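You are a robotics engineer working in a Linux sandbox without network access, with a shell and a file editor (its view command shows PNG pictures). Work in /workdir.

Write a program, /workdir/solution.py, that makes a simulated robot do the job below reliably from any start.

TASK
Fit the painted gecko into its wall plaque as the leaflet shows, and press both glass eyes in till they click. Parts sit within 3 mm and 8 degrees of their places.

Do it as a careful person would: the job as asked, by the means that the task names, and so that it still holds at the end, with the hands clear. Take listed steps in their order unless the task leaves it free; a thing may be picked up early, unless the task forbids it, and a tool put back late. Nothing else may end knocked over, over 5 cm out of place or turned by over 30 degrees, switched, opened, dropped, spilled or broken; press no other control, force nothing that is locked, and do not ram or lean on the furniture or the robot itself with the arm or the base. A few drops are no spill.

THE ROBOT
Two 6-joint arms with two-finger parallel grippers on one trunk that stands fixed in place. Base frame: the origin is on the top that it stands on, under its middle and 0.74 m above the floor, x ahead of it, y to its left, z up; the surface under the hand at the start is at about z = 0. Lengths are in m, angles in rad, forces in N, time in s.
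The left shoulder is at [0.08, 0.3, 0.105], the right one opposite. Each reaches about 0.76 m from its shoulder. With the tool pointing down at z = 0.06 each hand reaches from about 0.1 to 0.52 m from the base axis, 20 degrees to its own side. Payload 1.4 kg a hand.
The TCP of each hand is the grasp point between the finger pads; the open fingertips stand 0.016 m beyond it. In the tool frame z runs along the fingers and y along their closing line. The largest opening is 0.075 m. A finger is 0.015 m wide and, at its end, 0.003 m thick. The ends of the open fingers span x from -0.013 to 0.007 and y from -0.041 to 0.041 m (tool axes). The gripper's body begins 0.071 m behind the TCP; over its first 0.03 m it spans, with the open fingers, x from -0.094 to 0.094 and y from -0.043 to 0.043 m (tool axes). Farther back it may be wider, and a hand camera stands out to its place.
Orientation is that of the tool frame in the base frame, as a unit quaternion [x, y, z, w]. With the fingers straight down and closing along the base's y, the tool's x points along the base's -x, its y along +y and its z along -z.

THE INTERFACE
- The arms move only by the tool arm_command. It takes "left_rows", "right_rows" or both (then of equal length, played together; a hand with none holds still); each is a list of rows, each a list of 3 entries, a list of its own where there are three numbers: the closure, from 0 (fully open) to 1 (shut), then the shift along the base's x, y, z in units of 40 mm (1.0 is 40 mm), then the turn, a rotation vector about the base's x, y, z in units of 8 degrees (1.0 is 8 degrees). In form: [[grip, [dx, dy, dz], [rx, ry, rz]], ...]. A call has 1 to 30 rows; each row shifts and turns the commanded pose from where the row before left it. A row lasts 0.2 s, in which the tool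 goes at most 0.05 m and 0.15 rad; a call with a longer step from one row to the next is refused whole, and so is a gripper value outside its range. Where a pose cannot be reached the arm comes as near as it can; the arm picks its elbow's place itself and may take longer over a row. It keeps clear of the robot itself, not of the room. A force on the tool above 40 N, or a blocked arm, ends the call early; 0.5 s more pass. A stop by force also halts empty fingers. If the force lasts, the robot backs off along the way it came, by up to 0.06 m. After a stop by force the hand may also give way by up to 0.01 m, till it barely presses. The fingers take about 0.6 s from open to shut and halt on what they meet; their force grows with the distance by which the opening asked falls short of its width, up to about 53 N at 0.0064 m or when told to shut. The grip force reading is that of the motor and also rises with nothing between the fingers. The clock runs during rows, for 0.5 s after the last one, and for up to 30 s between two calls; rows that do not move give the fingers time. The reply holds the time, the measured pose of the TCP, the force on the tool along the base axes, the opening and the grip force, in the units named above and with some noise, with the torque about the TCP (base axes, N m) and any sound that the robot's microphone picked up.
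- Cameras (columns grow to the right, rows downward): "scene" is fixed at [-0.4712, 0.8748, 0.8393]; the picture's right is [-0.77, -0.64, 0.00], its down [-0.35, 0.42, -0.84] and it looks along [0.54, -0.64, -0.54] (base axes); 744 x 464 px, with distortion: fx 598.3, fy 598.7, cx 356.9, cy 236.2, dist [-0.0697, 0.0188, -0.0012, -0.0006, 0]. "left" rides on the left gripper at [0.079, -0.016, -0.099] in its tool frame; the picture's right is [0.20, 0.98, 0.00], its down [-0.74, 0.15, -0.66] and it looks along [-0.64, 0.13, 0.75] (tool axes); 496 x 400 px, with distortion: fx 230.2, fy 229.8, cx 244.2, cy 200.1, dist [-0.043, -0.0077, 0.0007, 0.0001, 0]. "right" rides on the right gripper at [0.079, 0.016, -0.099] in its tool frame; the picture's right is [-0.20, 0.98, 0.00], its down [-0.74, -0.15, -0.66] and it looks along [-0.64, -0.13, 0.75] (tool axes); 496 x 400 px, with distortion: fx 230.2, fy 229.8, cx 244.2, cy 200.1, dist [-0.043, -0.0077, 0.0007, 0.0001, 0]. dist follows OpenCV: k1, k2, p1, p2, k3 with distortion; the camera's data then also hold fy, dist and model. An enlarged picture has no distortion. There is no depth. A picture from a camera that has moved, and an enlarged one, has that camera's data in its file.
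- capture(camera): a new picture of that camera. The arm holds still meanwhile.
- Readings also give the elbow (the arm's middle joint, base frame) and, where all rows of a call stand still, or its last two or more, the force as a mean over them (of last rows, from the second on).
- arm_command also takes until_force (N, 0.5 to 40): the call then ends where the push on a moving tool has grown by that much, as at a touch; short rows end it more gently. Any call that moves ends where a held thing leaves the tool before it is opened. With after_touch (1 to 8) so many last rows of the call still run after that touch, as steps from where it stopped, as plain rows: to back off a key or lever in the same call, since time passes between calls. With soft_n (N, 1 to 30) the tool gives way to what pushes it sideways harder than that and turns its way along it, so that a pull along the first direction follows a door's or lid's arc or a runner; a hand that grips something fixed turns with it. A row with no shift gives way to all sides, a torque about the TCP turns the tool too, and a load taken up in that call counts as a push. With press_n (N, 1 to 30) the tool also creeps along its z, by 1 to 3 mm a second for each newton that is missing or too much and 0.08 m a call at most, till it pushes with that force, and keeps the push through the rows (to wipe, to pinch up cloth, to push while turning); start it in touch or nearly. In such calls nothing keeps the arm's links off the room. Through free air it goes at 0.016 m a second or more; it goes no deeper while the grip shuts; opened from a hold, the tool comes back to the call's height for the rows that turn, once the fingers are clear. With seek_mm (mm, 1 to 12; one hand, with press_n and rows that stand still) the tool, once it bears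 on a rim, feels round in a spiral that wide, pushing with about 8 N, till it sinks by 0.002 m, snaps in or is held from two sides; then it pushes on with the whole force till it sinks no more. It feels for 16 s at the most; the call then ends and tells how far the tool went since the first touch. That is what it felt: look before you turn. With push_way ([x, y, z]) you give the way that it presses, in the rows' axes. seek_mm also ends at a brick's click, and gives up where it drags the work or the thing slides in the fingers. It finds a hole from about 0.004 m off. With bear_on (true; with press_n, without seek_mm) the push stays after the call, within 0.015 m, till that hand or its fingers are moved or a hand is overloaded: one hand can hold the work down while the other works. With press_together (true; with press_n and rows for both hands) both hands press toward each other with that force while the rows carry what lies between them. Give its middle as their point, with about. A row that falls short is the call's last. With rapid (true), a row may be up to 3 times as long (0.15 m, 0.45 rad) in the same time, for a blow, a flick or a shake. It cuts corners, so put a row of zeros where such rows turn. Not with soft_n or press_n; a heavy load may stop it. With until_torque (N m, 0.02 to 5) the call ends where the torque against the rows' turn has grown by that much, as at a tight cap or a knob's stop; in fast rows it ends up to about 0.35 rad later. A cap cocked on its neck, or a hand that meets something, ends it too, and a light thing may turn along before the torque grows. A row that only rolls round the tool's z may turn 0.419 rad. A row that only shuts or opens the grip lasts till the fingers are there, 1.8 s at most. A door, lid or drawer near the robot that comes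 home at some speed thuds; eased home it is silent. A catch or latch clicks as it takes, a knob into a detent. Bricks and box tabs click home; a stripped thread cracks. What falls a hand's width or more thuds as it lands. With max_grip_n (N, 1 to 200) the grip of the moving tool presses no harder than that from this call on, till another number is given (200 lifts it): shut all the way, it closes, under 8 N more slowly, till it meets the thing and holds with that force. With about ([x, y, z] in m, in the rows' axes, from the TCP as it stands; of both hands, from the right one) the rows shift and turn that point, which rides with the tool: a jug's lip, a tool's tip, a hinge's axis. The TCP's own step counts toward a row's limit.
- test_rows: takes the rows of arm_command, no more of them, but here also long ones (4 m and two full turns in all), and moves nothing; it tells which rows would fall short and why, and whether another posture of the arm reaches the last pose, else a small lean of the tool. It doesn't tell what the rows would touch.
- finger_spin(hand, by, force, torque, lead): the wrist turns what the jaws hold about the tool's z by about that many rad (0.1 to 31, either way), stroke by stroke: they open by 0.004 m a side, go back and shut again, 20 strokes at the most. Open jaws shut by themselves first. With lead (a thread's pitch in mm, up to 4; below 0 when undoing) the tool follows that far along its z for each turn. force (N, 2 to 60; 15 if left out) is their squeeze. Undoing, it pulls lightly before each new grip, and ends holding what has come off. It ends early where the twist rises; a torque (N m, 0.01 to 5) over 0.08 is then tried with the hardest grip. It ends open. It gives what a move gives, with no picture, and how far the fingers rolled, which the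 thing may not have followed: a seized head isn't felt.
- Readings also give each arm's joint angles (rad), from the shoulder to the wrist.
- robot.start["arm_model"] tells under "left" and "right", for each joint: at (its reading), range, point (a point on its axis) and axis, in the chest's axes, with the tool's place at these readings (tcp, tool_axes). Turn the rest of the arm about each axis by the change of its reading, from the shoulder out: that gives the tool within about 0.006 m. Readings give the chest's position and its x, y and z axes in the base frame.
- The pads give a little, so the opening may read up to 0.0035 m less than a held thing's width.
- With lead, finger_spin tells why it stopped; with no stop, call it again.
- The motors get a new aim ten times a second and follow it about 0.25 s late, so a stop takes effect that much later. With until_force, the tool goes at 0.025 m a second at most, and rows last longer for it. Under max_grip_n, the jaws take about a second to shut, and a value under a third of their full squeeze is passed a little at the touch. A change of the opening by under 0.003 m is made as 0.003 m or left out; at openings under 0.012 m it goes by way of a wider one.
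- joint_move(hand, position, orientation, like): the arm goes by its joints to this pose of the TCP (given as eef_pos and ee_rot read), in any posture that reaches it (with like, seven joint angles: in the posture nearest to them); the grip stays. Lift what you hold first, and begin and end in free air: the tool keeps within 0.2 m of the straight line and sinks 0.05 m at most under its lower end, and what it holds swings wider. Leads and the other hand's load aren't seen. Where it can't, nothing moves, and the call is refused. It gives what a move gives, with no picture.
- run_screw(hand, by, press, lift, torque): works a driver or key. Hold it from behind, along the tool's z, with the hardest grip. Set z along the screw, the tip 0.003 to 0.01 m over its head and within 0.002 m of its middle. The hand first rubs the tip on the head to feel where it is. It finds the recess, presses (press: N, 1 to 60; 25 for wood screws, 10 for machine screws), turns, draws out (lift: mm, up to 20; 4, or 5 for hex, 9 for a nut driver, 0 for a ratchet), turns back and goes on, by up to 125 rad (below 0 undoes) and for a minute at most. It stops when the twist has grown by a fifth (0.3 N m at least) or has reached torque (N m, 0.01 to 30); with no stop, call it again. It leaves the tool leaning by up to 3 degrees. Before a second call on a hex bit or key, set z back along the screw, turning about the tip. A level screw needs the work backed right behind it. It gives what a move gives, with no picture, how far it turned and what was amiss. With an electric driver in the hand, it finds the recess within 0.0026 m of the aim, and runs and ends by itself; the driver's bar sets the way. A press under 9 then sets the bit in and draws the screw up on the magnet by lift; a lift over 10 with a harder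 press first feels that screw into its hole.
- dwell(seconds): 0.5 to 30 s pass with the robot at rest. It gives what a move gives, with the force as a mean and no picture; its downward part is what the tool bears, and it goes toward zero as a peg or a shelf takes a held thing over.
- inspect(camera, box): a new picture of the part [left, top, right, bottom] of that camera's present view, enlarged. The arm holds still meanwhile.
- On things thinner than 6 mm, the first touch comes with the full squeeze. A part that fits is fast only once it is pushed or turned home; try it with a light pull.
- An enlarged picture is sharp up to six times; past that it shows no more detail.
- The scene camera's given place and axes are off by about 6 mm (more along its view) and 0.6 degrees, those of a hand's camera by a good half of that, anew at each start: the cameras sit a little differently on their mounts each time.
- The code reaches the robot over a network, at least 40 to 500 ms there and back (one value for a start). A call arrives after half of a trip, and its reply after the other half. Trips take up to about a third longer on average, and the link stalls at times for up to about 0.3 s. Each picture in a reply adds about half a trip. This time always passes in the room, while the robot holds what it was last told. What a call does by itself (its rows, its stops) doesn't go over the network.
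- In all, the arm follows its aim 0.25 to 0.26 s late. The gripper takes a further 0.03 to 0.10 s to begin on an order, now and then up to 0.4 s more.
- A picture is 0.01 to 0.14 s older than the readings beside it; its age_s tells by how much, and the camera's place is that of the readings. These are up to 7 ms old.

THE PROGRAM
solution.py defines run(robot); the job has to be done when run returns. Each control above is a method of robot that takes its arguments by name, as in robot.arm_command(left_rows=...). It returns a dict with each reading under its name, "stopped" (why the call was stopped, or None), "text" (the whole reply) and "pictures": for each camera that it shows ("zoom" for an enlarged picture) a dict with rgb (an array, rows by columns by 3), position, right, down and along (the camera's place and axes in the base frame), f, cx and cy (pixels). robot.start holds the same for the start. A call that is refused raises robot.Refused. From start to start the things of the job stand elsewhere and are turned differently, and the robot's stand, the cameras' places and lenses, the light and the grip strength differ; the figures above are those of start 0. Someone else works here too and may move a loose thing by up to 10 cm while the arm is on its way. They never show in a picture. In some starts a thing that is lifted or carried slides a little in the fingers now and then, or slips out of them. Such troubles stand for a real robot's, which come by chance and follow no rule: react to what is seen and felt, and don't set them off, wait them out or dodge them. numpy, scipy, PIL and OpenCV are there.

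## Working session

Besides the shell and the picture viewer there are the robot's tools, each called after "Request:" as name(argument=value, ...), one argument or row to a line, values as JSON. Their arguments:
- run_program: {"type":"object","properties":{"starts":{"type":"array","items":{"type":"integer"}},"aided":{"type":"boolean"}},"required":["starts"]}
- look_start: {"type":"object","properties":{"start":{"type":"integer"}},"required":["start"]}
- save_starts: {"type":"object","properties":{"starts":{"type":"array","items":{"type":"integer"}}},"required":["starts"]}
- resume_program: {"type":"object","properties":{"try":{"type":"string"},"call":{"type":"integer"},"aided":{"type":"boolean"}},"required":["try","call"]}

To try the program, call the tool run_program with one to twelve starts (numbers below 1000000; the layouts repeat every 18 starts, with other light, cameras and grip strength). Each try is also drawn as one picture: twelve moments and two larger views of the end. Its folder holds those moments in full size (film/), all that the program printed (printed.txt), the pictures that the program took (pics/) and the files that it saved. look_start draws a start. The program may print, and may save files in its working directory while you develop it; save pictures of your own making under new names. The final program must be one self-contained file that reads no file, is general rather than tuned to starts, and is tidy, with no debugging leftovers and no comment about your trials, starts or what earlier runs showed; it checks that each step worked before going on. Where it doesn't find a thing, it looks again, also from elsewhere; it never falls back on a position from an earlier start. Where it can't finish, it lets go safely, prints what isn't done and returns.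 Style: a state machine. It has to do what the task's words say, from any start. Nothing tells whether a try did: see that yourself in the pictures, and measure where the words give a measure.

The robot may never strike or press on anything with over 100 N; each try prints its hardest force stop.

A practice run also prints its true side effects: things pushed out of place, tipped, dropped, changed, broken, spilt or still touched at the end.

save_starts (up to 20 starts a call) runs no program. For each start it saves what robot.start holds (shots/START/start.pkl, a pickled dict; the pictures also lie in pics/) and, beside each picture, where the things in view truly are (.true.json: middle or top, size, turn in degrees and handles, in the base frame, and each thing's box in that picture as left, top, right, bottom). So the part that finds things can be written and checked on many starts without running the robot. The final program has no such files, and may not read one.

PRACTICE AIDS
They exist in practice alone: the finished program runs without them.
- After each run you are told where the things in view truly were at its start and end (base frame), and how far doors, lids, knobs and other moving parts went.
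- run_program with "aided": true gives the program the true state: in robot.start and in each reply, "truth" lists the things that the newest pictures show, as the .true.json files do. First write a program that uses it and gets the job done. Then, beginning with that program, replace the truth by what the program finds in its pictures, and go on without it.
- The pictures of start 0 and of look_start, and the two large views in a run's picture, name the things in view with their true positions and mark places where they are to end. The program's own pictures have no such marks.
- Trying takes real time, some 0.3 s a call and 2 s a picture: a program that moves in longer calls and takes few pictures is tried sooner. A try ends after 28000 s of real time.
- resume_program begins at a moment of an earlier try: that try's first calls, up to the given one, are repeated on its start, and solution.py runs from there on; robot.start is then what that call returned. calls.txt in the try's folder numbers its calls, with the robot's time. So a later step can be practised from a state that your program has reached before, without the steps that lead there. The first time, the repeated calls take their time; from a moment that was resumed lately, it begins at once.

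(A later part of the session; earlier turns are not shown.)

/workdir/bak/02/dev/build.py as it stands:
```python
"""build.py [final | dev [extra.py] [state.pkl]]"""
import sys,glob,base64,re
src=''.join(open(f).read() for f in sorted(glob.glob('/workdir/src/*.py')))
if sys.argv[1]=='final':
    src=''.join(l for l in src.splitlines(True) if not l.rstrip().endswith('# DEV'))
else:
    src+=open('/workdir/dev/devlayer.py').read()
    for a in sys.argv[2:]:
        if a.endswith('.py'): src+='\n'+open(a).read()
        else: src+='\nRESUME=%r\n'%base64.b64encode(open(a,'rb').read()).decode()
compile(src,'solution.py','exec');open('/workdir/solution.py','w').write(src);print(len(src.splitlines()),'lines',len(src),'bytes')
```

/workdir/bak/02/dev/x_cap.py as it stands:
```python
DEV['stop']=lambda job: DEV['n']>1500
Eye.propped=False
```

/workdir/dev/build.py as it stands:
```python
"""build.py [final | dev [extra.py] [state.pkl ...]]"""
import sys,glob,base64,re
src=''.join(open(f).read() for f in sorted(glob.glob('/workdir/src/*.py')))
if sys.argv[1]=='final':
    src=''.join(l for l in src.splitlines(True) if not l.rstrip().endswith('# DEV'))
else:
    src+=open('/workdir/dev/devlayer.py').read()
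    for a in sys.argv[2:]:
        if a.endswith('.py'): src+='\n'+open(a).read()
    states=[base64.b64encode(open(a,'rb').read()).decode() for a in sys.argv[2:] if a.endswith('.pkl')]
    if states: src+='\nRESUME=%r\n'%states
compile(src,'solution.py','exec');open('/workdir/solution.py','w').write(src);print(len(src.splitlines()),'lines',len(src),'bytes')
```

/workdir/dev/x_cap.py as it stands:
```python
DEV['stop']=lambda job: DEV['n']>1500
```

Request:
run_program(
  starts=[2010,2011,2012,2013,2014,2015,2016,2017,2018,2019,2020,2021],
  aided=false,
)

```text
start 2010: the program ran to its end; ended at 787 s after 480 calls; force stops 0; side effects: none; picture: runs/029_start2010/film.png
truly, at the start (base frame, m): gecko plaque middle [0.375, 0.037, 0.008], turned -89.0 degrees; gecko body middle [0.409, 0.44, 0.018], turned -16.0 degrees; gecko head middle [0.197, -0.089, 0.008], turned 71.0 degrees; thick tail piece middle [0.242, -0.188, 0.018], turned -63.0 degrees; curled tail piece middle [0.222, 0.13, 0.008], turned 115.0 degrees; right front leg middle [0.455, -0.391, 0.008], turned 14.0 degrees; left front leg middle [0.355, 0.302, 0.018], turned -112.0 degrees; right hind leg middle [0.256, 0.48, 0.014], turned -145.0 degrees; left hind leg middle [0.353, -0.206, 0.018], turned -60.0 degrees; glass eye middle [0.432, 0.314, 0.021], turned -97.0 degrees; glass eye middle [0.276, 0.312, 0.016], turned 86.0 degrees; right gecko board middle [0.36, -0.245, 0.005], turned -90.0 degrees; left gecko board middle [0.335, 0.345, 0.009], turned -97.0 degrees; gecko leaflet middle [0.625, 0.04, 0.133], turned -88.0 degrees
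truly, at the end (base frame, m): gecko plaque middle [0.375, 0.037, 0.008], turned -89.0 degrees; gecko body middle [0.373, 0.068, 0.018], turned -90.0 degrees; gecko head middle [0.381, 0.149, 0.018], turned -89.0 degrees; thick tail piece middle [0.379, -0.028, 0.018], turned -88.0 degrees; curled tail piece middle [0.339, -0.06, 0.018], turned -90.0 degrees; right front leg middle [0.421, 0.106, 0.018], turned -89.0 degrees; left front leg middle [0.333, 0.124, 0.018], turned -90.0 degrees; right hind leg middle [0.424, 0.027, 0.018], turned -90.0 degrees; left hind leg middle [0.335, 0.017, 0.018], turned -90.0 degrees; glass eye middle [0.392, 0.149, 0.029], turned -130.0 degrees; glass eye middle [0.371, 0.148, 0.029], turned -178.0 degrees; left gecko board middle [0.335, 0.346, 0.009], turned -97.0 degrees; right gecko board middle [0.36, -0.245, 0.005], turned -90.0 degrees
The eye is set on its socket.
The eye has clicked home.
The eye is set on its socket.
The eye has clicked home.
Done: both eyes are home, and every part sits within 1.2 mm and 1.3 degrees of its place.

start 2011: the program ran to its end; ended at 653 s after 475 calls; force stops 0; side effects: none; picture: runs/029_start2011/film.png
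truly, at the start (base frame, m): gecko plaque middle [0.379, 0.053, 0.008], turned -90.0 degrees; gecko body middle [0.326, 0.499, 0.008], turned -178.0 degrees; gecko head middle [0.238, -0.201, 0.018], turned 6.0 degrees; thick tail piece middle [0.339, -0.318, 0.018], turned -33.0 degrees; curled tail piece middle [0.202, 0.149, 0.008], turned -136.0 degrees; right front leg middle [0.219, -0.121, 0.008], turned -117.0 degrees; left front leg middle [0.379, 0.301, 0.018], turned -107.0 degrees; right hind leg middle [0.381, 0.387, 0.018], turned -173.0 degrees; left hind leg middle [0.353, -0.206, 0.018], turned -60.0 degrees; glass eye middle [0.455, 0.319, 0.021], turned -92.0 degrees; glass eye middle [0.616, 0.409, 0.006], turned 177.0 degrees; right gecko board middle [0.36, -0.245, 0.005], turned -90.0 degrees; left gecko board middle [0.356, 0.343, 0.009], turned -92.0 degrees; gecko leaflet middle [0.621, 0.031, 0.133], turned -92.0 degrees
truly, at the end (base frame, m): gecko plaque middle [0.379, 0.053, 0.008], turned -90.0 degrees; gecko body middle [0.377, 0.084, 0.018], turned -91.0 degrees; gecko head middle [0.386, 0.165, 0.018], turned -90.0 degrees; thick tail piece middle [0.382, -0.012, 0.018], turned -90.0 degrees; curled tail piece middle [0.342, -0.044, 0.018], turned -90.0 degrees; right front leg middle [0.425, 0.12, 0.018], turned -90.0 degrees; left front leg middle [0.337, 0.14, 0.018], turned -90.0 degrees; right hind leg middle [0.427, 0.043, 0.018], turned -90.0 degrees; left hind leg middle [0.338, 0.034, 0.018], turned -90.0 degrees; glass eye middle [0.398, 0.165, 0.029], turned -115.0 degrees; glass eye middle [0.377, 0.164, 0.029], turned -143.0 degrees; left gecko board middle [0.356, 0.343, 0.009], turned -92.0 degrees
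The eye is set on its socket.
The eye has clicked home.
The eye is set on its socket.
The eye has clicked home.
Done: both eyes are home, and every part sits within 0.9 mm and 0.9 degrees of its place.

start 2012: the program ran to its end; ended at 599 s after 510 calls; force stops 0; side effects: none; picture: runs/029_start2012/film.png
truly, at the start (base frame, m): gecko plaque middle [0.364, 0.063, 0.008], turned -92.0 degrees; gecko body middle [0.386, 0.428, 0.018], turned -32.0 degrees; gecko head middle [0.193, -0.112, 0.008], turned -114.0 degrees; thick tail piece middle [0.305, -0.342, 0.018], turned -7.0 degrees; curled tail piece middle [0.206, 0.465, 0.008], turned -66.0 degrees; right front leg middle [0.492, -0.35, 0.014], turned -175.0 degrees; left front leg middle [0.385, 0.304, 0.018], turned -105.0 degrees; right hind leg middle [0.197, 0.291, 0.008], turned -36.0 degrees; left hind leg middle [0.339, -0.206, 0.018], turned -59.0 degrees; glass eye middle [0.46, 0.325, 0.021], turned -90.0 degrees; glass eye middle [0.174, 0.403, 0.006], turned -93.0 degrees; left gecko board middle [0.36, 0.345, 0.009], turned -90.0 degrees; right gecko board middle [0.347, -0.245, 0.005], turned -89.0 degrees; gecko leaflet middle [0.619, 0.035, 0.133], turned -90.0 degrees
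truly, at the end (base frame, m): gecko plaque middle [0.364, 0.063, 0.008], turned -92.0 degrees; gecko body middle [0.363, 0.093, 0.018], turned -93.0 degrees; gecko head middle [0.374, 0.173, 0.018], turned -92.0 degrees; thick tail piece middle [0.365, -0.003, 0.018], turned -92.0 degrees; curled tail piece middle [0.324, -0.033, 0.018], turned -92.0 degrees; right front leg middle [0.412, 0.129, 0.018], turned -92.0 degrees; left front leg middle [0.325, 0.152, 0.018], turned -92.0 degrees; right hind leg middle [0.412, 0.05, 0.018], turned -91.0 degrees; left hind leg middle [0.322, 0.045, 0.018], turned -92.0 degrees; glass eye middle [0.386, 0.172, 0.029], turned -86.0 degrees; glass eye middle [0.365, 0.173, 0.029], turned -178.0 degrees; left gecko board middle [0.36, 0.345, 0.009], turned -90.0 degrees; right gecko board middle [0.347, -0.245, 0.005], turned -89.0 degrees
The eye is set on its socket.
The eye has clicked home.
The eye is set on its socket.
The eye has clicked home.
Done: both eyes are home, and every part sits within 1.0 mm and 1.6 degrees of its place.

start 2013: the program ran to its end; ended at 691 s after 541 calls; force stops 0; side effects: none; picture: runs/029_start2013/film.png
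truly, at the start (base frame, m): gecko plaque middle [0.373, -0.046, 0.008], turned -87.0 degrees; gecko body middle [0.383, 0.36, 0.017], turned 106.0 degrees; gecko head middle [0.224, -0.423, 0.018], turned 129.0 degrees; thick tail piece middle [0.205, -0.15, 0.008], turned 5.0 degrees; curled tail piece middle [0.182, 0.128, 0.008], turned -9.0 degrees; right front leg middle [0.429, -0.284, 0.018], turned 39.0 degrees; left front leg middle [0.385, 0.204, 0.018], turned -105.0 degrees; right hind leg middle [0.507, 0.295, 0.015], turned 138.0 degrees; left hind leg middle [0.34, -0.301, 0.018], turned -64.0 degrees; glass eye middle [0.46, 0.225, 0.021], turned -90.0 degrees; glass eye middle [0.318, 0.334, 0.016], turned 4.0 degrees; left gecko board middle [0.36, 0.245, 0.009], turned -90.0 degrees; right gecko board middle [0.345, -0.341, 0.005], turned -94.0 degrees; gecko leaflet middle [0.618, -0.044, 0.133], turned -94.0 degrees
truly, at the end (base frame, m): gecko plaque middle [0.374, -0.046, 0.008], turned -87.0 degrees; gecko body middle [0.371, -0.016, 0.018], turned -87.0 degrees; gecko head middle [0.374, 0.065, 0.018], turned -87.0 degrees; thick tail piece middle [0.38, -0.112, 0.018], turned -87.0 degrees; curled tail piece middle [0.342, -0.146, 0.018], turned -87.0 degrees; right front leg middle [0.416, 0.024, 0.018], turned -87.0 degrees; left front leg middle [0.328, 0.038, 0.018], turned -87.0 degrees; right hind leg middle [0.422, -0.055, 0.018], turned -87.0 degrees; left hind leg middle [0.334, -0.069, 0.018], turned -87.0 degrees; glass eye middle [0.386, 0.065, 0.029], turned 57.0 degrees; glass eye middle [0.365, 0.064, 0.029], turned 45.0 degrees; right gecko board middle [0.345, -0.341, 0.005], turned -94.0 degrees
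The left hind leg has slipped out of the fingers.
Looking for the left hind leg.
Looking for the eye.
The eye is set on its socket.
The eye has clicked home.
The eye is set on its socket.
The eye has clicked home.
Done: both eyes are home, and every part sits within 0.8 mm and 0.5 degrees of its place.

start 2014: the program ran to its end; ended at 686 s after 484 calls; force stops 0; side effects: none; picture: runs/029_start2014/film.png
truly, at the start (base frame, m): gecko plaque middle [0.327, -0.005, 0.008], turned -88.0 degrees; gecko body middle [0.46, 0.364, 0.014], turned 65.0 degrees; gecko head middle [0.149, -0.129, 0.008], turned 41.0 degrees; thick tail piece middle [0.173, -0.312, 0.015], turned 102.0 degrees; curled tail piece middle [0.186, 0.145, 0.008], turned -1.0 degrees; right front leg middle [0.416, -0.227, 0.018], turned 108.0 degrees; left front leg middle [0.335, 0.254, 0.018], turned -105.0 degrees; right hind leg middle [0.286, 0.385, 0.018], turned -20.0 degrees; left hind leg middle [0.303, -0.256, 0.018], turned -60.0 degrees; glass eye middle [0.41, 0.275, 0.021], turned -90.0 degrees; glass eye middle [0.281, 0.231, 0.016], turned 26.0 degrees; left gecko board middle [0.31, 0.295, 0.009], turned -90.0 degrees; right gecko board middle [0.31, -0.295, 0.005], turned -90.0 degrees; gecko leaflet middle [0.569, 0.027, 0.133], turned -92.0 degrees
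truly, at the end (base frame, m): gecko plaque middle [0.327, -0.005, 0.008], turned -88.0 degrees; gecko body middle [0.324, 0.025, 0.018], turned -88.0 degrees; gecko head middle [0.33, 0.107, 0.018], turned -90.0 degrees; thick tail piece middle [0.332, -0.071, 0.018], turned -88.0 degrees; curled tail piece middle [0.293, -0.104, 0.018], turned -89.0 degrees; right front leg middle [0.37, 0.064, 0.018], turned -88.0 degrees; left front leg middle [0.283, 0.08, 0.018], turned -89.0 degrees; right hind leg middle [0.376, -0.014, 0.018], turned -88.0 degrees; left hind leg middle [0.287, -0.026, 0.018], turned -88.0 degrees; glass eye middle [0.321, 0.106, 0.029], turned -109.0 degrees; glass eye middle [0.342, 0.106, 0.029], turned 175.0 degrees; right gecko board middle [0.31, -0.295, 0.005], turned -90.0 degrees; left gecko board middle [0.31, 0.295, 0.009], turned -90.0 degrees
Looking for the thick tail.
The eye is set on its socket.
The eye has clicked home.
The eye is set on its socket.
The eye has clicked home.
Done: both eyes are home, and every part sits within 0.8 mm and 0.6 degrees of its place.

start 2015: the program ran to its end; ended at 658 s after 548 calls; force stops 0; side effects: none; picture: runs/029_start2015/film.png
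truly, at the start (base frame, m): gecko plaque middle [0.32, 0.05, 0.008], turned -90.0 degrees; gecko body middle [0.5, 0.336, 0.008], turned 131.0 degrees; gecko head middle [0.476, -0.316, 0.008], turned 46.0 degrees; thick tail piece middle [0.132, 0.009, 0.008], turned 106.0 degrees; curled tail piece middle [0.151, 0.215, 0.008], turned -72.0 degrees; right front leg middle [0.395, -0.353, 0.017], turned -79.0 degrees; left front leg middle [0.335, 0.304, 0.018], turned -105.0 degrees; right hind leg middle [0.351, 0.42, 0.018], turned 48.0 degrees; left hind leg middle [0.303, -0.206, 0.018], turned -60.0 degrees; glass eye middle [0.41, 0.325, 0.021], turned -90.0 degrees; glass eye middle [0.177, 0.126, 0.006], turned 45.0 degrees; left gecko board middle [0.31, 0.345, 0.009], turned -90.0 degrees; right gecko board middle [0.31, -0.245, 0.005], turned -90.0 degrees; gecko leaflet middle [0.566, 0.044, 0.133], turned -89.0 degrees
truly, at the end (base frame, m): gecko plaque middle [0.32, 0.05, 0.008], turned -90.0 degrees; gecko body middle [0.319, 0.081, 0.018], turned -90.0 degrees; gecko head middle [0.327, 0.162, 0.018], turned -90.0 degrees; thick tail piece middle [0.324, -0.015, 0.018], turned -89.0 degrees; curled tail piece middle [0.284, -0.047, 0.018], turned -90.0 degrees; right front leg middle [0.366, 0.118, 0.018], turned -90.0 degrees; left front leg middle [0.279, 0.137, 0.018], turned -90.0 degrees; right hind leg middle [0.369, 0.04, 0.018], turned -90.0 degrees; left hind leg middle [0.279, 0.031, 0.018], turned -90.0 degrees; glass eye middle [0.339, 0.161, 0.029], turned -125.0 degrees; glass eye middle [0.318, 0.161, 0.029], turned -110.0 degrees; left gecko board middle [0.31, 0.345, 0.009], turned -90.0 degrees; right gecko board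 middle [0.309, -0.244, 0.005], turned -90.0 degrees
The fingers have missed the right front leg.
Looking for the eye.
The eye is set on its socket.
The eye has clicked home.
The eye is set on its socket.
The eye has clicked home.
Done: both eyes are home, and every part sits within 1.6 mm and 0.9 degrees of its place.

start 2016: the program ran to its end; ended at 923 s after 595 calls; force stops 0; side effects: none; picture: runs/029_start2016/film.png
truly, at the start (base frame, m): gecko plaque middle [0.325, -0.056, 0.008], turned -91.0 degrees; gecko body middle [0.383, 0.351, 0.018], turned -159.0 degrees; gecko head middle [0.175, -0.214, 0.008], turned -130.0 degrees; thick tail piece middle [0.251, -0.444, 0.018], turned -141.0 degrees; curled tail piece middle [0.24, 0.282, 0.018], turned 66.0 degrees; right front leg middle [0.42, -0.377, 0.018], turned -9.0 degrees; left front leg middle [0.335, 0.204, 0.018], turned -105.0 degrees; right hind leg middle [0.458, 0.26, 0.014], turned -96.0 degrees; left hind leg middle [0.299, -0.304, 0.018], turned -60.0 degrees; glass eye middle [0.41, 0.225, 0.021], turned -90.0 degrees; glass eye middle [0.279, 0.397, 0.006], turned -8.0 degrees; left gecko board middle [0.31, 0.245, 0.009], turned -90.0 degrees; right gecko board middle [0.306, -0.343, 0.005], turned -90.0 degrees; gecko leaflet middle [0.565, -0.034, 0.133], turned -91.0 degrees
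truly, at the end (base frame, m): gecko plaque middle [0.326, -0.056, 0.008], turned -91.0 degrees; gecko body middle [0.324, -0.026, 0.018], turned -91.0 degrees; gecko head middle [0.334, 0.055, 0.018], turned -92.0 degrees; thick tail piece middle [0.328, -0.122, 0.018], turned -90.0 degrees; curled tail piece middle [0.289, -0.153, 0.018], turned -91.0 degrees; right front leg middle [0.372, 0.011, 0.018], turned -91.0 degrees; left front leg middle [0.285, 0.032, 0.018], turned -92.0 degrees; right hind leg middle [0.374, -0.067, 0.018], turned -90.0 degrees; left hind leg middle [0.285, -0.075, 0.018], turned -91.0 degrees; glass eye middle [0.325, 0.055, 0.029], turned 73.0 degrees; glass eye middle [0.346, 0.054, 0.029], turned -179.0 degrees; right gecko board middle [0.307, -0.343, 0.005], turned -90.0 degrees; left gecko board middle [0.31, 0.245, 0.009], turned -90.0 degrees
The fingers have missed the head.
Looking for the head.
The eye has not gone in yet.
The eye is set on its socket.
The eye has clicked home.
The eye is set on its socket.
The eye has clicked home.
Done: both eyes are home, and every part sits within 1.1 mm and 1.3 degrees of its place.

start 2017: the program ran to its end; ended at 729 s after 487 calls; force stops 1, the hardest at 40 N; side effects: none; picture: runs/029_start2017/film.png
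truly, at the start (base frame, m): gecko plaque middle [0.32, 0.0, 0.008], turned -90.0 degrees; gecko body middle [0.305, 0.388, 0.018], turned 85.0 degrees; thick tail piece middle [0.174, -0.418, 0.008], turned -8.0 degrees; curled tail piece middle [0.162, 0.198, 0.014], turned 155.0 degrees; right front leg middle [0.358, -0.377, 0.018], turned -157.0 degrees; left front leg middle [0.335, 0.254, 0.018], turned -105.0 degrees; right hind leg middle [0.2, 0.305, 0.018], turned -136.0 degrees; left hind leg middle [0.303, -0.256, 0.018], turned -60.0 degrees; glass eye middle [0.41, 0.275, 0.021], turned -90.0 degrees; glass eye middle [0.189, 0.43, 0.006], turned -39.0 degrees; left gecko board middle [0.31, 0.295, 0.009], turned -90.0 degrees; right gecko board middle [0.31, -0.295, 0.005], turned -90.0 degrees; gecko leaflet middle [0.572, -0.023, 0.133], turned -91.0 degrees
truly, at the end (base frame, m): gecko plaque middle [0.32, 0.0, 0.008], turned -90.0 degrees; gecko body middle [0.319, 0.03, 0.018], turned -90.0 degrees; gecko head middle [0.327, 0.112, 0.018], turned -90.0 degrees; thick tail piece middle [0.323, -0.066, 0.018], turned -90.0 degrees; curled tail piece middle [0.284, -0.097, 0.018], turned -91.0 degrees; right front leg middle [0.366, 0.068, 0.018], turned -90.0 degrees; left front leg middle [0.279, 0.087, 0.018], turned -90.0 degrees; right hind leg middle [0.369, -0.011, 0.018], turned -90.0 degrees; left hind leg middle [0.28, -0.02, 0.018], turned -90.0 degrees; left gecko board middle [0.31, 0.295, 0.009], turned -90.0 degrees; right gecko board middle [0.31, -0.295, 0.005], turned -90.0 degrees
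Looking for the head.
The eye is set on its socket.
The eye has clicked home.
The eye is set on its socket.
The eye has clicked home.
Done: both eyes are home, and every part sits within 0.9 mm and 0.8 degrees of its place.

start 2018: the program ran to its end; ended at 680 s after 572 calls; force stops 0; side effects: none; picture: runs/029_start2018/film.png
truly, at the start (base frame, m): gecko plaque middle [0.379, -0.045, 0.008], turned -92.0 degrees; gecko body middle [0.266, 0.23, 0.018], turned -143.0 degrees; gecko head middle [0.45, -0.364, 0.018], turned 112.0 degrees; thick tail piece middle [0.333, -0.434, 0.018], turned 106.0 degrees; curled tail piece middle [0.285, 0.375, 0.008], turned 158.0 degrees; right front leg middle [0.532, -0.343, 0.008], turned -159.0 degrees; left front leg middle [0.385, 0.204, 0.018], turned -105.0 degrees; right hind leg middle [0.528, 0.298, 0.008], turned 32.0 degrees; left hind leg middle [0.353, -0.306, 0.018], turned -60.0 degrees; glass eye middle [0.46, 0.225, 0.021], turned -90.0 degrees; glass eye middle [0.515, 0.455, 0.006], turned -99.0 degrees; left gecko board middle [0.36, 0.245, 0.009], turned -90.0 degrees; right gecko board middle [0.36, -0.345, 0.005], turned -90.0 degrees; gecko leaflet middle [0.623, -0.022, 0.133], turned -92.0 degrees
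truly, at the end (base frame, m): gecko plaque middle [0.38, -0.045, 0.008], turned -92.0 degrees; gecko body middle [0.379, -0.015, 0.018], turned -92.0 degrees; gecko head middle [0.39, 0.066, 0.018], turned -93.0 degrees; thick tail piece middle [0.38, -0.111, 0.018], turned -92.0 degrees; curled tail piece middle [0.339, -0.141, 0.018], turned -92.0 degrees; right front leg middle [0.428, 0.022, 0.018], turned -91.0 degrees; left front leg middle [0.341, 0.043, 0.018], turned -92.0 degrees; right hind leg middle [0.427, -0.057, 0.018], turned -92.0 degrees; left hind leg middle [0.338, -0.063, 0.018], turned -93.0 degrees; glass eye middle [0.402, 0.065, 0.029], turned 52.0 degrees; glass eye middle [0.381, 0.066, 0.029], turned -168.0 degrees; right gecko board middle [0.36, -0.345, 0.005], turned -90.0 degrees
The eye has not gone in yet.
The eye is set on its socket.
The eye has clicked home.
The eye is set on its socket.
The eye has clicked home.
Done: both eyes are home, and every part sits within 1.0 mm and 1.4 degrees of its place.

start 2019: the program ran to its end; ended at 831 s after 554 calls; force stops 0; side effects: none; picture: runs/029_start2019/film.png
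truly, at the start (base frame, m): gecko plaque middle [0.375, -0.057, 0.008], turned -89.0 degrees; gecko body middle [0.493, 0.282, 0.018], turned 176.0 degrees; gecko head middle [0.516, -0.452, 0.008], turned 65.0 degrees; thick tail piece middle [0.235, -0.404, 0.018], turned -122.0 degrees; curled tail piece middle [0.244, 0.293, 0.018], turned 4.0 degrees; right front leg middle [0.198, -0.313, 0.008], turned -59.0 degrees; left front leg middle [0.385, 0.204, 0.018], turned -105.0 degrees; right hind leg middle [0.253, 0.388, 0.008], turned -51.0 degrees; left hind leg middle [0.353, -0.306, 0.018], turned -60.0 degrees; glass eye middle [0.304, 0.184, 0.016], turned 64.0 degrees; left gecko board middle [0.36, 0.245, 0.009], turned -90.0 degrees; right gecko board middle [0.36, -0.345, 0.005], turned -90.0 degrees; gecko leaflet middle [0.633, -0.039, 0.133], turned -90.0 degrees
truly, at the end (base frame, m): gecko plaque middle [0.375, -0.057, 0.008], turned -89.0 degrees; gecko body middle [0.374, -0.027, 0.018], turned -89.0 degrees; gecko head middle [0.381, 0.055, 0.018], turned -90.0 degrees; thick tail piece middle [0.38, -0.122, 0.018], turned -89.0 degrees; curled tail piece middle [0.339, -0.154, 0.018], turned -89.0 degrees; right front leg middle [0.421, 0.012, 0.018], turned -89.0 degrees; left front leg middle [0.333, 0.03, 0.018], turned -89.0 degrees; right hind leg middle [0.425, -0.067, 0.018], turned -89.0 degrees; left hind leg middle [0.335, -0.076, 0.018], turned -90.0 degrees; glass eye middle [0.393, 0.054, 0.029], turned 74.0 degrees; glass eye middle [0.372, 0.054, 0.029], turned 164.0 degrees; right gecko board middle [0.36, -0.345, 0.005], turned -90.0 degrees; left gecko board middle [0.36, 0.245, 0.009], turned -90.0 degrees
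The eye is set on its socket.
The eye has not clicked yet.
The eye has clicked home.
The eye is set on its socket.
The eye has clicked home.
Done: both eyes are home, and every part sits within 0.9 mm and 0.6 degrees of its place.

start 2020: the program ran to its end; ended at 757 s after 509 calls; force stops 0; side effects: none; picture: runs/029_start2020/film.png
truly, at the start (base frame, m): gecko plaque middle [0.37, 0.0, 0.008], turned -90.0 degrees; gecko body middle [0.356, 0.396, 0.018], turned 98.0 degrees; gecko head middle [0.189, -0.352, 0.008], turned -135.0 degrees; thick tail piece middle [0.449, -0.202, 0.018], turned -3.0 degrees; curled tail piece middle [0.304, 0.263, 0.018], turned 101.0 degrees; right front leg middle [0.352, -0.369, 0.018], turned -164.0 degrees; left front leg middle [0.385, 0.254, 0.018], turned -105.0 degrees; right hind leg middle [0.274, 0.394, 0.018], turned -91.0 degrees; left hind leg middle [0.353, -0.256, 0.018], turned -60.0 degrees; glass eye middle [0.46, 0.275, 0.021], turned -90.0 degrees; glass eye middle [0.442, 0.17, 0.006], turned -31.0 degrees; right gecko board middle [0.36, -0.295, 0.005], turned -90.0 degrees; left gecko board middle [0.36, 0.295, 0.009], turned -90.0 degrees; gecko leaflet middle [0.614, 0.014, 0.133], turned -93.0 degrees
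truly, at the end (base frame, m): gecko plaque middle [0.37, 0.0, 0.008], turned -90.0 degrees; gecko body middle [0.369, 0.031, 0.018], turned -90.0 degrees; gecko head middle [0.377, 0.112, 0.018], turned -90.0 degrees; thick tail piece middle [0.374, -0.065, 0.018], turned -89.0 degrees; curled tail piece middle [0.333, -0.097, 0.018], turned -91.0 degrees; right front leg middle [0.416, 0.068, 0.018], turned -90.0 degrees; left front leg middle [0.329, 0.087, 0.018], turned -90.0 degrees; right hind leg middle [0.419, -0.011, 0.018], turned -91.0 degrees; left hind leg middle [0.33, -0.019, 0.018], turned -90.0 degrees; right gecko board middle [0.36, -0.295, 0.005], turned -90.0 degrees; left gecko board middle [0.36, 0.295, 0.009], turned -90.0 degrees
The eye is set on its socket.
The eye has clicked home.
The eye is set on its socket.
The eye has clicked home.
Done: both eyes are home, and every part sits within 1.3 mm and 1.0 degrees of its place.

start 2021: the program ran to its end; ended at 682 s after 482 calls; force stops 0; side effects: none; picture: runs/029_start2021/film.png
truly, at the start (base frame, m): gecko plaque middle [0.302, 0.012, 0.008], turned -94.0 degrees; gecko body middle [0.384, 0.425, 0.015], turned -82.0 degrees; gecko head middle [0.408, -0.271, 0.018], turned -111.0 degrees; thick tail piece middle [0.233, -0.407, 0.017], turned 92.0 degrees; curled tail piece middle [0.158, 0.222, 0.014], turned -75.0 degrees; right front leg middle [0.307, -0.4, 0.018], turned 106.0 degrees; left front leg middle [0.335, 0.254, 0.018], turned -105.0 degrees; right hind leg middle [0.173, 0.386, 0.015], turned 56.0 degrees; left hind leg middle [0.303, -0.256, 0.018], turned -60.0 degrees; glass eye middle [0.41, 0.275, 0.021], turned -90.0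 degrees; glass eye middle [0.441, -0.024, 0.006], turned 109.0 degrees; right gecko board middle [0.31, -0.295, 0.005], turned -90.0 degrees; left gecko board middle [0.31, 0.295, 0.009], turned -90.0 degrees; gecko leaflet middle [0.567, 0.035, 0.133], turned -91.0 degrees
truly, at the end (base frame, m): gecko plaque middle [0.302, 0.012, 0.008], turned -94.0 degrees; gecko body middle [0.302, 0.043, 0.018], turned -94.0 degrees; gecko head middle [0.316, 0.123, 0.018], turned -94.0 degrees; thick tail piece middle [0.301, -0.054, 0.018], turned -94.0 degrees; curled tail piece middle [0.258, -0.083, 0.018], turned -94.0 degrees; right front leg middle [0.352, 0.076, 0.018], turned -94.0 degrees; left front leg middle [0.267, 0.102, 0.018], turned -94.0 degrees; right hind leg middle [0.349, -0.002, 0.018], turned -94.0 degrees; left hind leg middle [0.26, -0.004, 0.018], turned -94.0 degrees; glass eye middle [0.307, 0.123, 0.029], turned -151.0 degrees; left gecko board middle [0.31, 0.295, 0.009], turned -90.0 degrees; right gecko board middle [0.31, -0.295, 0.005], turned -90.0 degrees
The eye is set on its socket.
The eye has clicked home.
The eye is set on its socket.
The eye has clicked home.
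Done: both eyes are home, and every part sits within 1.0 mm and 0.9 degrees of its place.
```

```bash
cd /workdir; grep -v -E "(arm_command|inspect|capture|test_rows)$" runs/029_start2017/calls.txt | head; python3 - <<'E'
for s in (2017,2016):
    rows=[l.split() for l in open('runs/029_start%d/calls.txt'%s) if l[0].isdigit()]
    t=[float(r[1]) for r in rows]
    print(s,' '.join('%s%s:%.1f'%(r[0] if i%10==9 else '',r[3][0],t[i]-t[i-1]) for i,r in enumerate(rows) if 85<i<190))
E
ls runs/029_start2017/pics | grep png | sed -n 28,75p | tr '\n' ' '; ls runs/029_start2017/film; cat dev/mont.py | head -20
```

```text
2017 a:4.7 t:0.4 a:3.1 90i:0.4 a:2.2 i:0.3 a:1.5 a:1.9 a:2.0 a:1.9 i:0.4 t:0.6 a:5.7 100i:0.4 a:2.1 i:0.3 a:2.1 i:0.4 a:2.0 i:0.4 a:2.1 i:0.3 a:1.7 110a:1.5 a:1.6 a:1.7 a:1.5 i:0.3 t:0.9 a:2.7 i:0.4 t:0.7 a:1.5 120c:0.3 i:0.6 t:1.4 a:2.0 i:0.4 a:2.2 i:0.4 a:1.5 a:1.9 a:1.2 130a:1.3 a:1.3 a:1.9 a:1.9 i:0.4 t:0.6 a:2.9 i:0.3 a:2.2 i:0.3 140a:2.1 i:0.4 a:2.1 i:0.4 a:1.7 a:1.5 a:1.6 a:1.7 a:1.5 i:0.4 150t:0.9 a:5.7 t:0.4 a:3.4 i:0.3 a:2.4 i:0.3 a:1.6 a:1.8 a:1.3 160a:1.5 a:1.8 i:0.4 t:1.8 a:5.8 i:0.4 a:1.5 a:2.4 a:1.3 a:1.3 170a:1.5 a:1.6 a:1.7 a:1.5 i:0.4 t:1.4 a:6.3 i:0.3 a:2.4 i:0.3 180a:1.5 a:2.2 a:1.2 a:1.5 a:1.8 i:0.4 t:0.6 a:3.7 i:0.4 a:2.2 190i:0.3
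2016 a:1.9 i:0.4 t:1.1 90a:3.7 i:0.4 a:1.5 a:2.5 a:1.3 a:1.3 a:1.3 a:1.7 a:1.7 a:1.5 100i:0.3 t:1.1 a:5.9 i:0.4 a:2.3 i:0.4 a:1.6 a:1.8 a:2.0 a:1.9 110i:0.4 t:0.7 a:4.1 i:0.3 a:2.2 i:0.4 a:2.1 i:0.4 a:2.1 i:0.4 120a:1.7 a:1.5 a:1.7 a:1.7 a:1.7 i:0.4 t:0.9 a:4.7 i:0.4 a:2.3 130i:0.3 a:1.6 a:1.3 a:1.9 a:1.2 a:1.3 a:1.3 a:1.5 a:1.7 a:1.9 140t:0.6 a:5.9 i:0.4 t:0.6 a:1.5 c:0.5 i:0.6 t:0.8 a:4.5 c:0.4 150i:0.6 t:1.2 a:3.8 i:0.3 a:2.2 i:0.4 a:1.6 a:1.3 a:1.2 a:1.4 160a:1.3 a:1.9 a:1.3 a:1.2 a:2.0 a:1.9 i:0.4 t:0.7 a:2.9 i:0.4 170a:2.2 i:0.3 a:2.2 i:0.3 a:2.2 i:0.4 a:2.1 i:0.3 a:1.5 a:1.5 180a:1.7 a:1.7 a:1.5 i:0.3 t:1.1 a:5.6 t:0.5 a:3.9 i:0.4 a:2.3 190i:0.4
081_zoom.png 082_zoom.png 083_zoom.png 087_left.png 088_zoom.png 094_right.png 095_zoom.png 096_zoom.png 097_zoom.png 101_right.png 102_zoom.png 109_zoom.png 111_zoom.png 117_zoom.png 121_zoom.png 123_zoom.png 125_zoom.png 127_zoom.png 130_zoom.png 136_zoom.png 140_zoom.png 143_left.png 144_zoom.png 148_zoom.png 150_zoom.png 159_zoom.png 162_zoom.png 165_zoom.png 167_zoom.png 169_zoom.png 176_zoom.png 182_zoom.png 184_zoom.png 190_zoom.png 194_zoom.png 204_zoom.png 208_zoom.png 210_zoom.png 216_zoom.png 220_zoom.png 222_zoom.png 224_zoom.png 226_zoom.png 233_zoom.png 236_zoom.png 238_zoom.png 251_zoom.png 254_zoom.png 00_0s.png
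01_22s.png
02_51s.png
03_93s.png
04_133s.png
05_169s.png
06_237s.png
07_296s.png
08_409s.png
09_562s.png
10_626s.png
11_729s.png
import sys,glob,cv2,numpy as np
def mont(ims,cols,w,out,labels=None):
    ims=[cv2.imread(i) if isinstance(i,str) else i for i in ims]
    ims=[cv2.resize(i,(w,int(i.shape[0]*w/i.shape[1])),interpolation=cv2.INTER_AREA if i.shape[1]>w else cv2.INTER_CUBIC) for i in ims]
    h=max(i.shape[0] for i in ims);rows=-(-len(ims)//cols)
    M=np.zeros((rows*h,cols*w,3),np.uint8)
    for k,i in enumerate(ims):
        if labels: cv2.putText(i,str(labels[k]),(3,14),0,.5,(255,0,255),1,cv2.LINE_AA)
        M[k//cols*h:k//cols*h+i.shape[0],k%cols*w:(k%cols+1)*w]=i
    cv2.imwrite(out,M)
if __name__=='__main__':
    f=sys.argv[4:];mont(f,int(sys.argv[2]),int(sys.argv[3]),sys.argv[1],[x.split('/')[-1][:-4] for x in f])
```

```bash
cd /workdir; python3 dev/build.py dev dev/x_cap.py; cat dev/brief.py | head -40
```

```text
2676 lines 134853 bytes
import sys,re
for r in sys.argv[1:]:
    out=[];cur=''
    for l in open(r+'/log.txt'):
        w=l.split()
        if len(w)>3 and w[2]=='==':
            name=' '.join(w[4:])
            s=w[3]
            if s in('SEARCH','REGAIN','RETREAT','SET_DOWN','GIVE_UP','PRESS'): out.append('%s:%s(%s)'%(w[0],s,name))
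            if s=='CHOOSE' and cur in('GRASP',): out.append('%s:NOGRASP(%s)'%(w[0],name))
            cur=s
        elif 'held up' in l: out.append(w[0]+':HELDUP')
        elif 'resync' in l: out.append(w[0]+':resync')
        elif 'pushed' in l and 'True' in l: out.append('snap@'+w[3])
        elif ' TAPS ' in l and int(w[-1])>5: out.append(w[0]+':taps'+w[-1])
        elif ' PEG ' in l and '==' not in l: out.append('peg')
    print(r[5:],' '.join(out))
```

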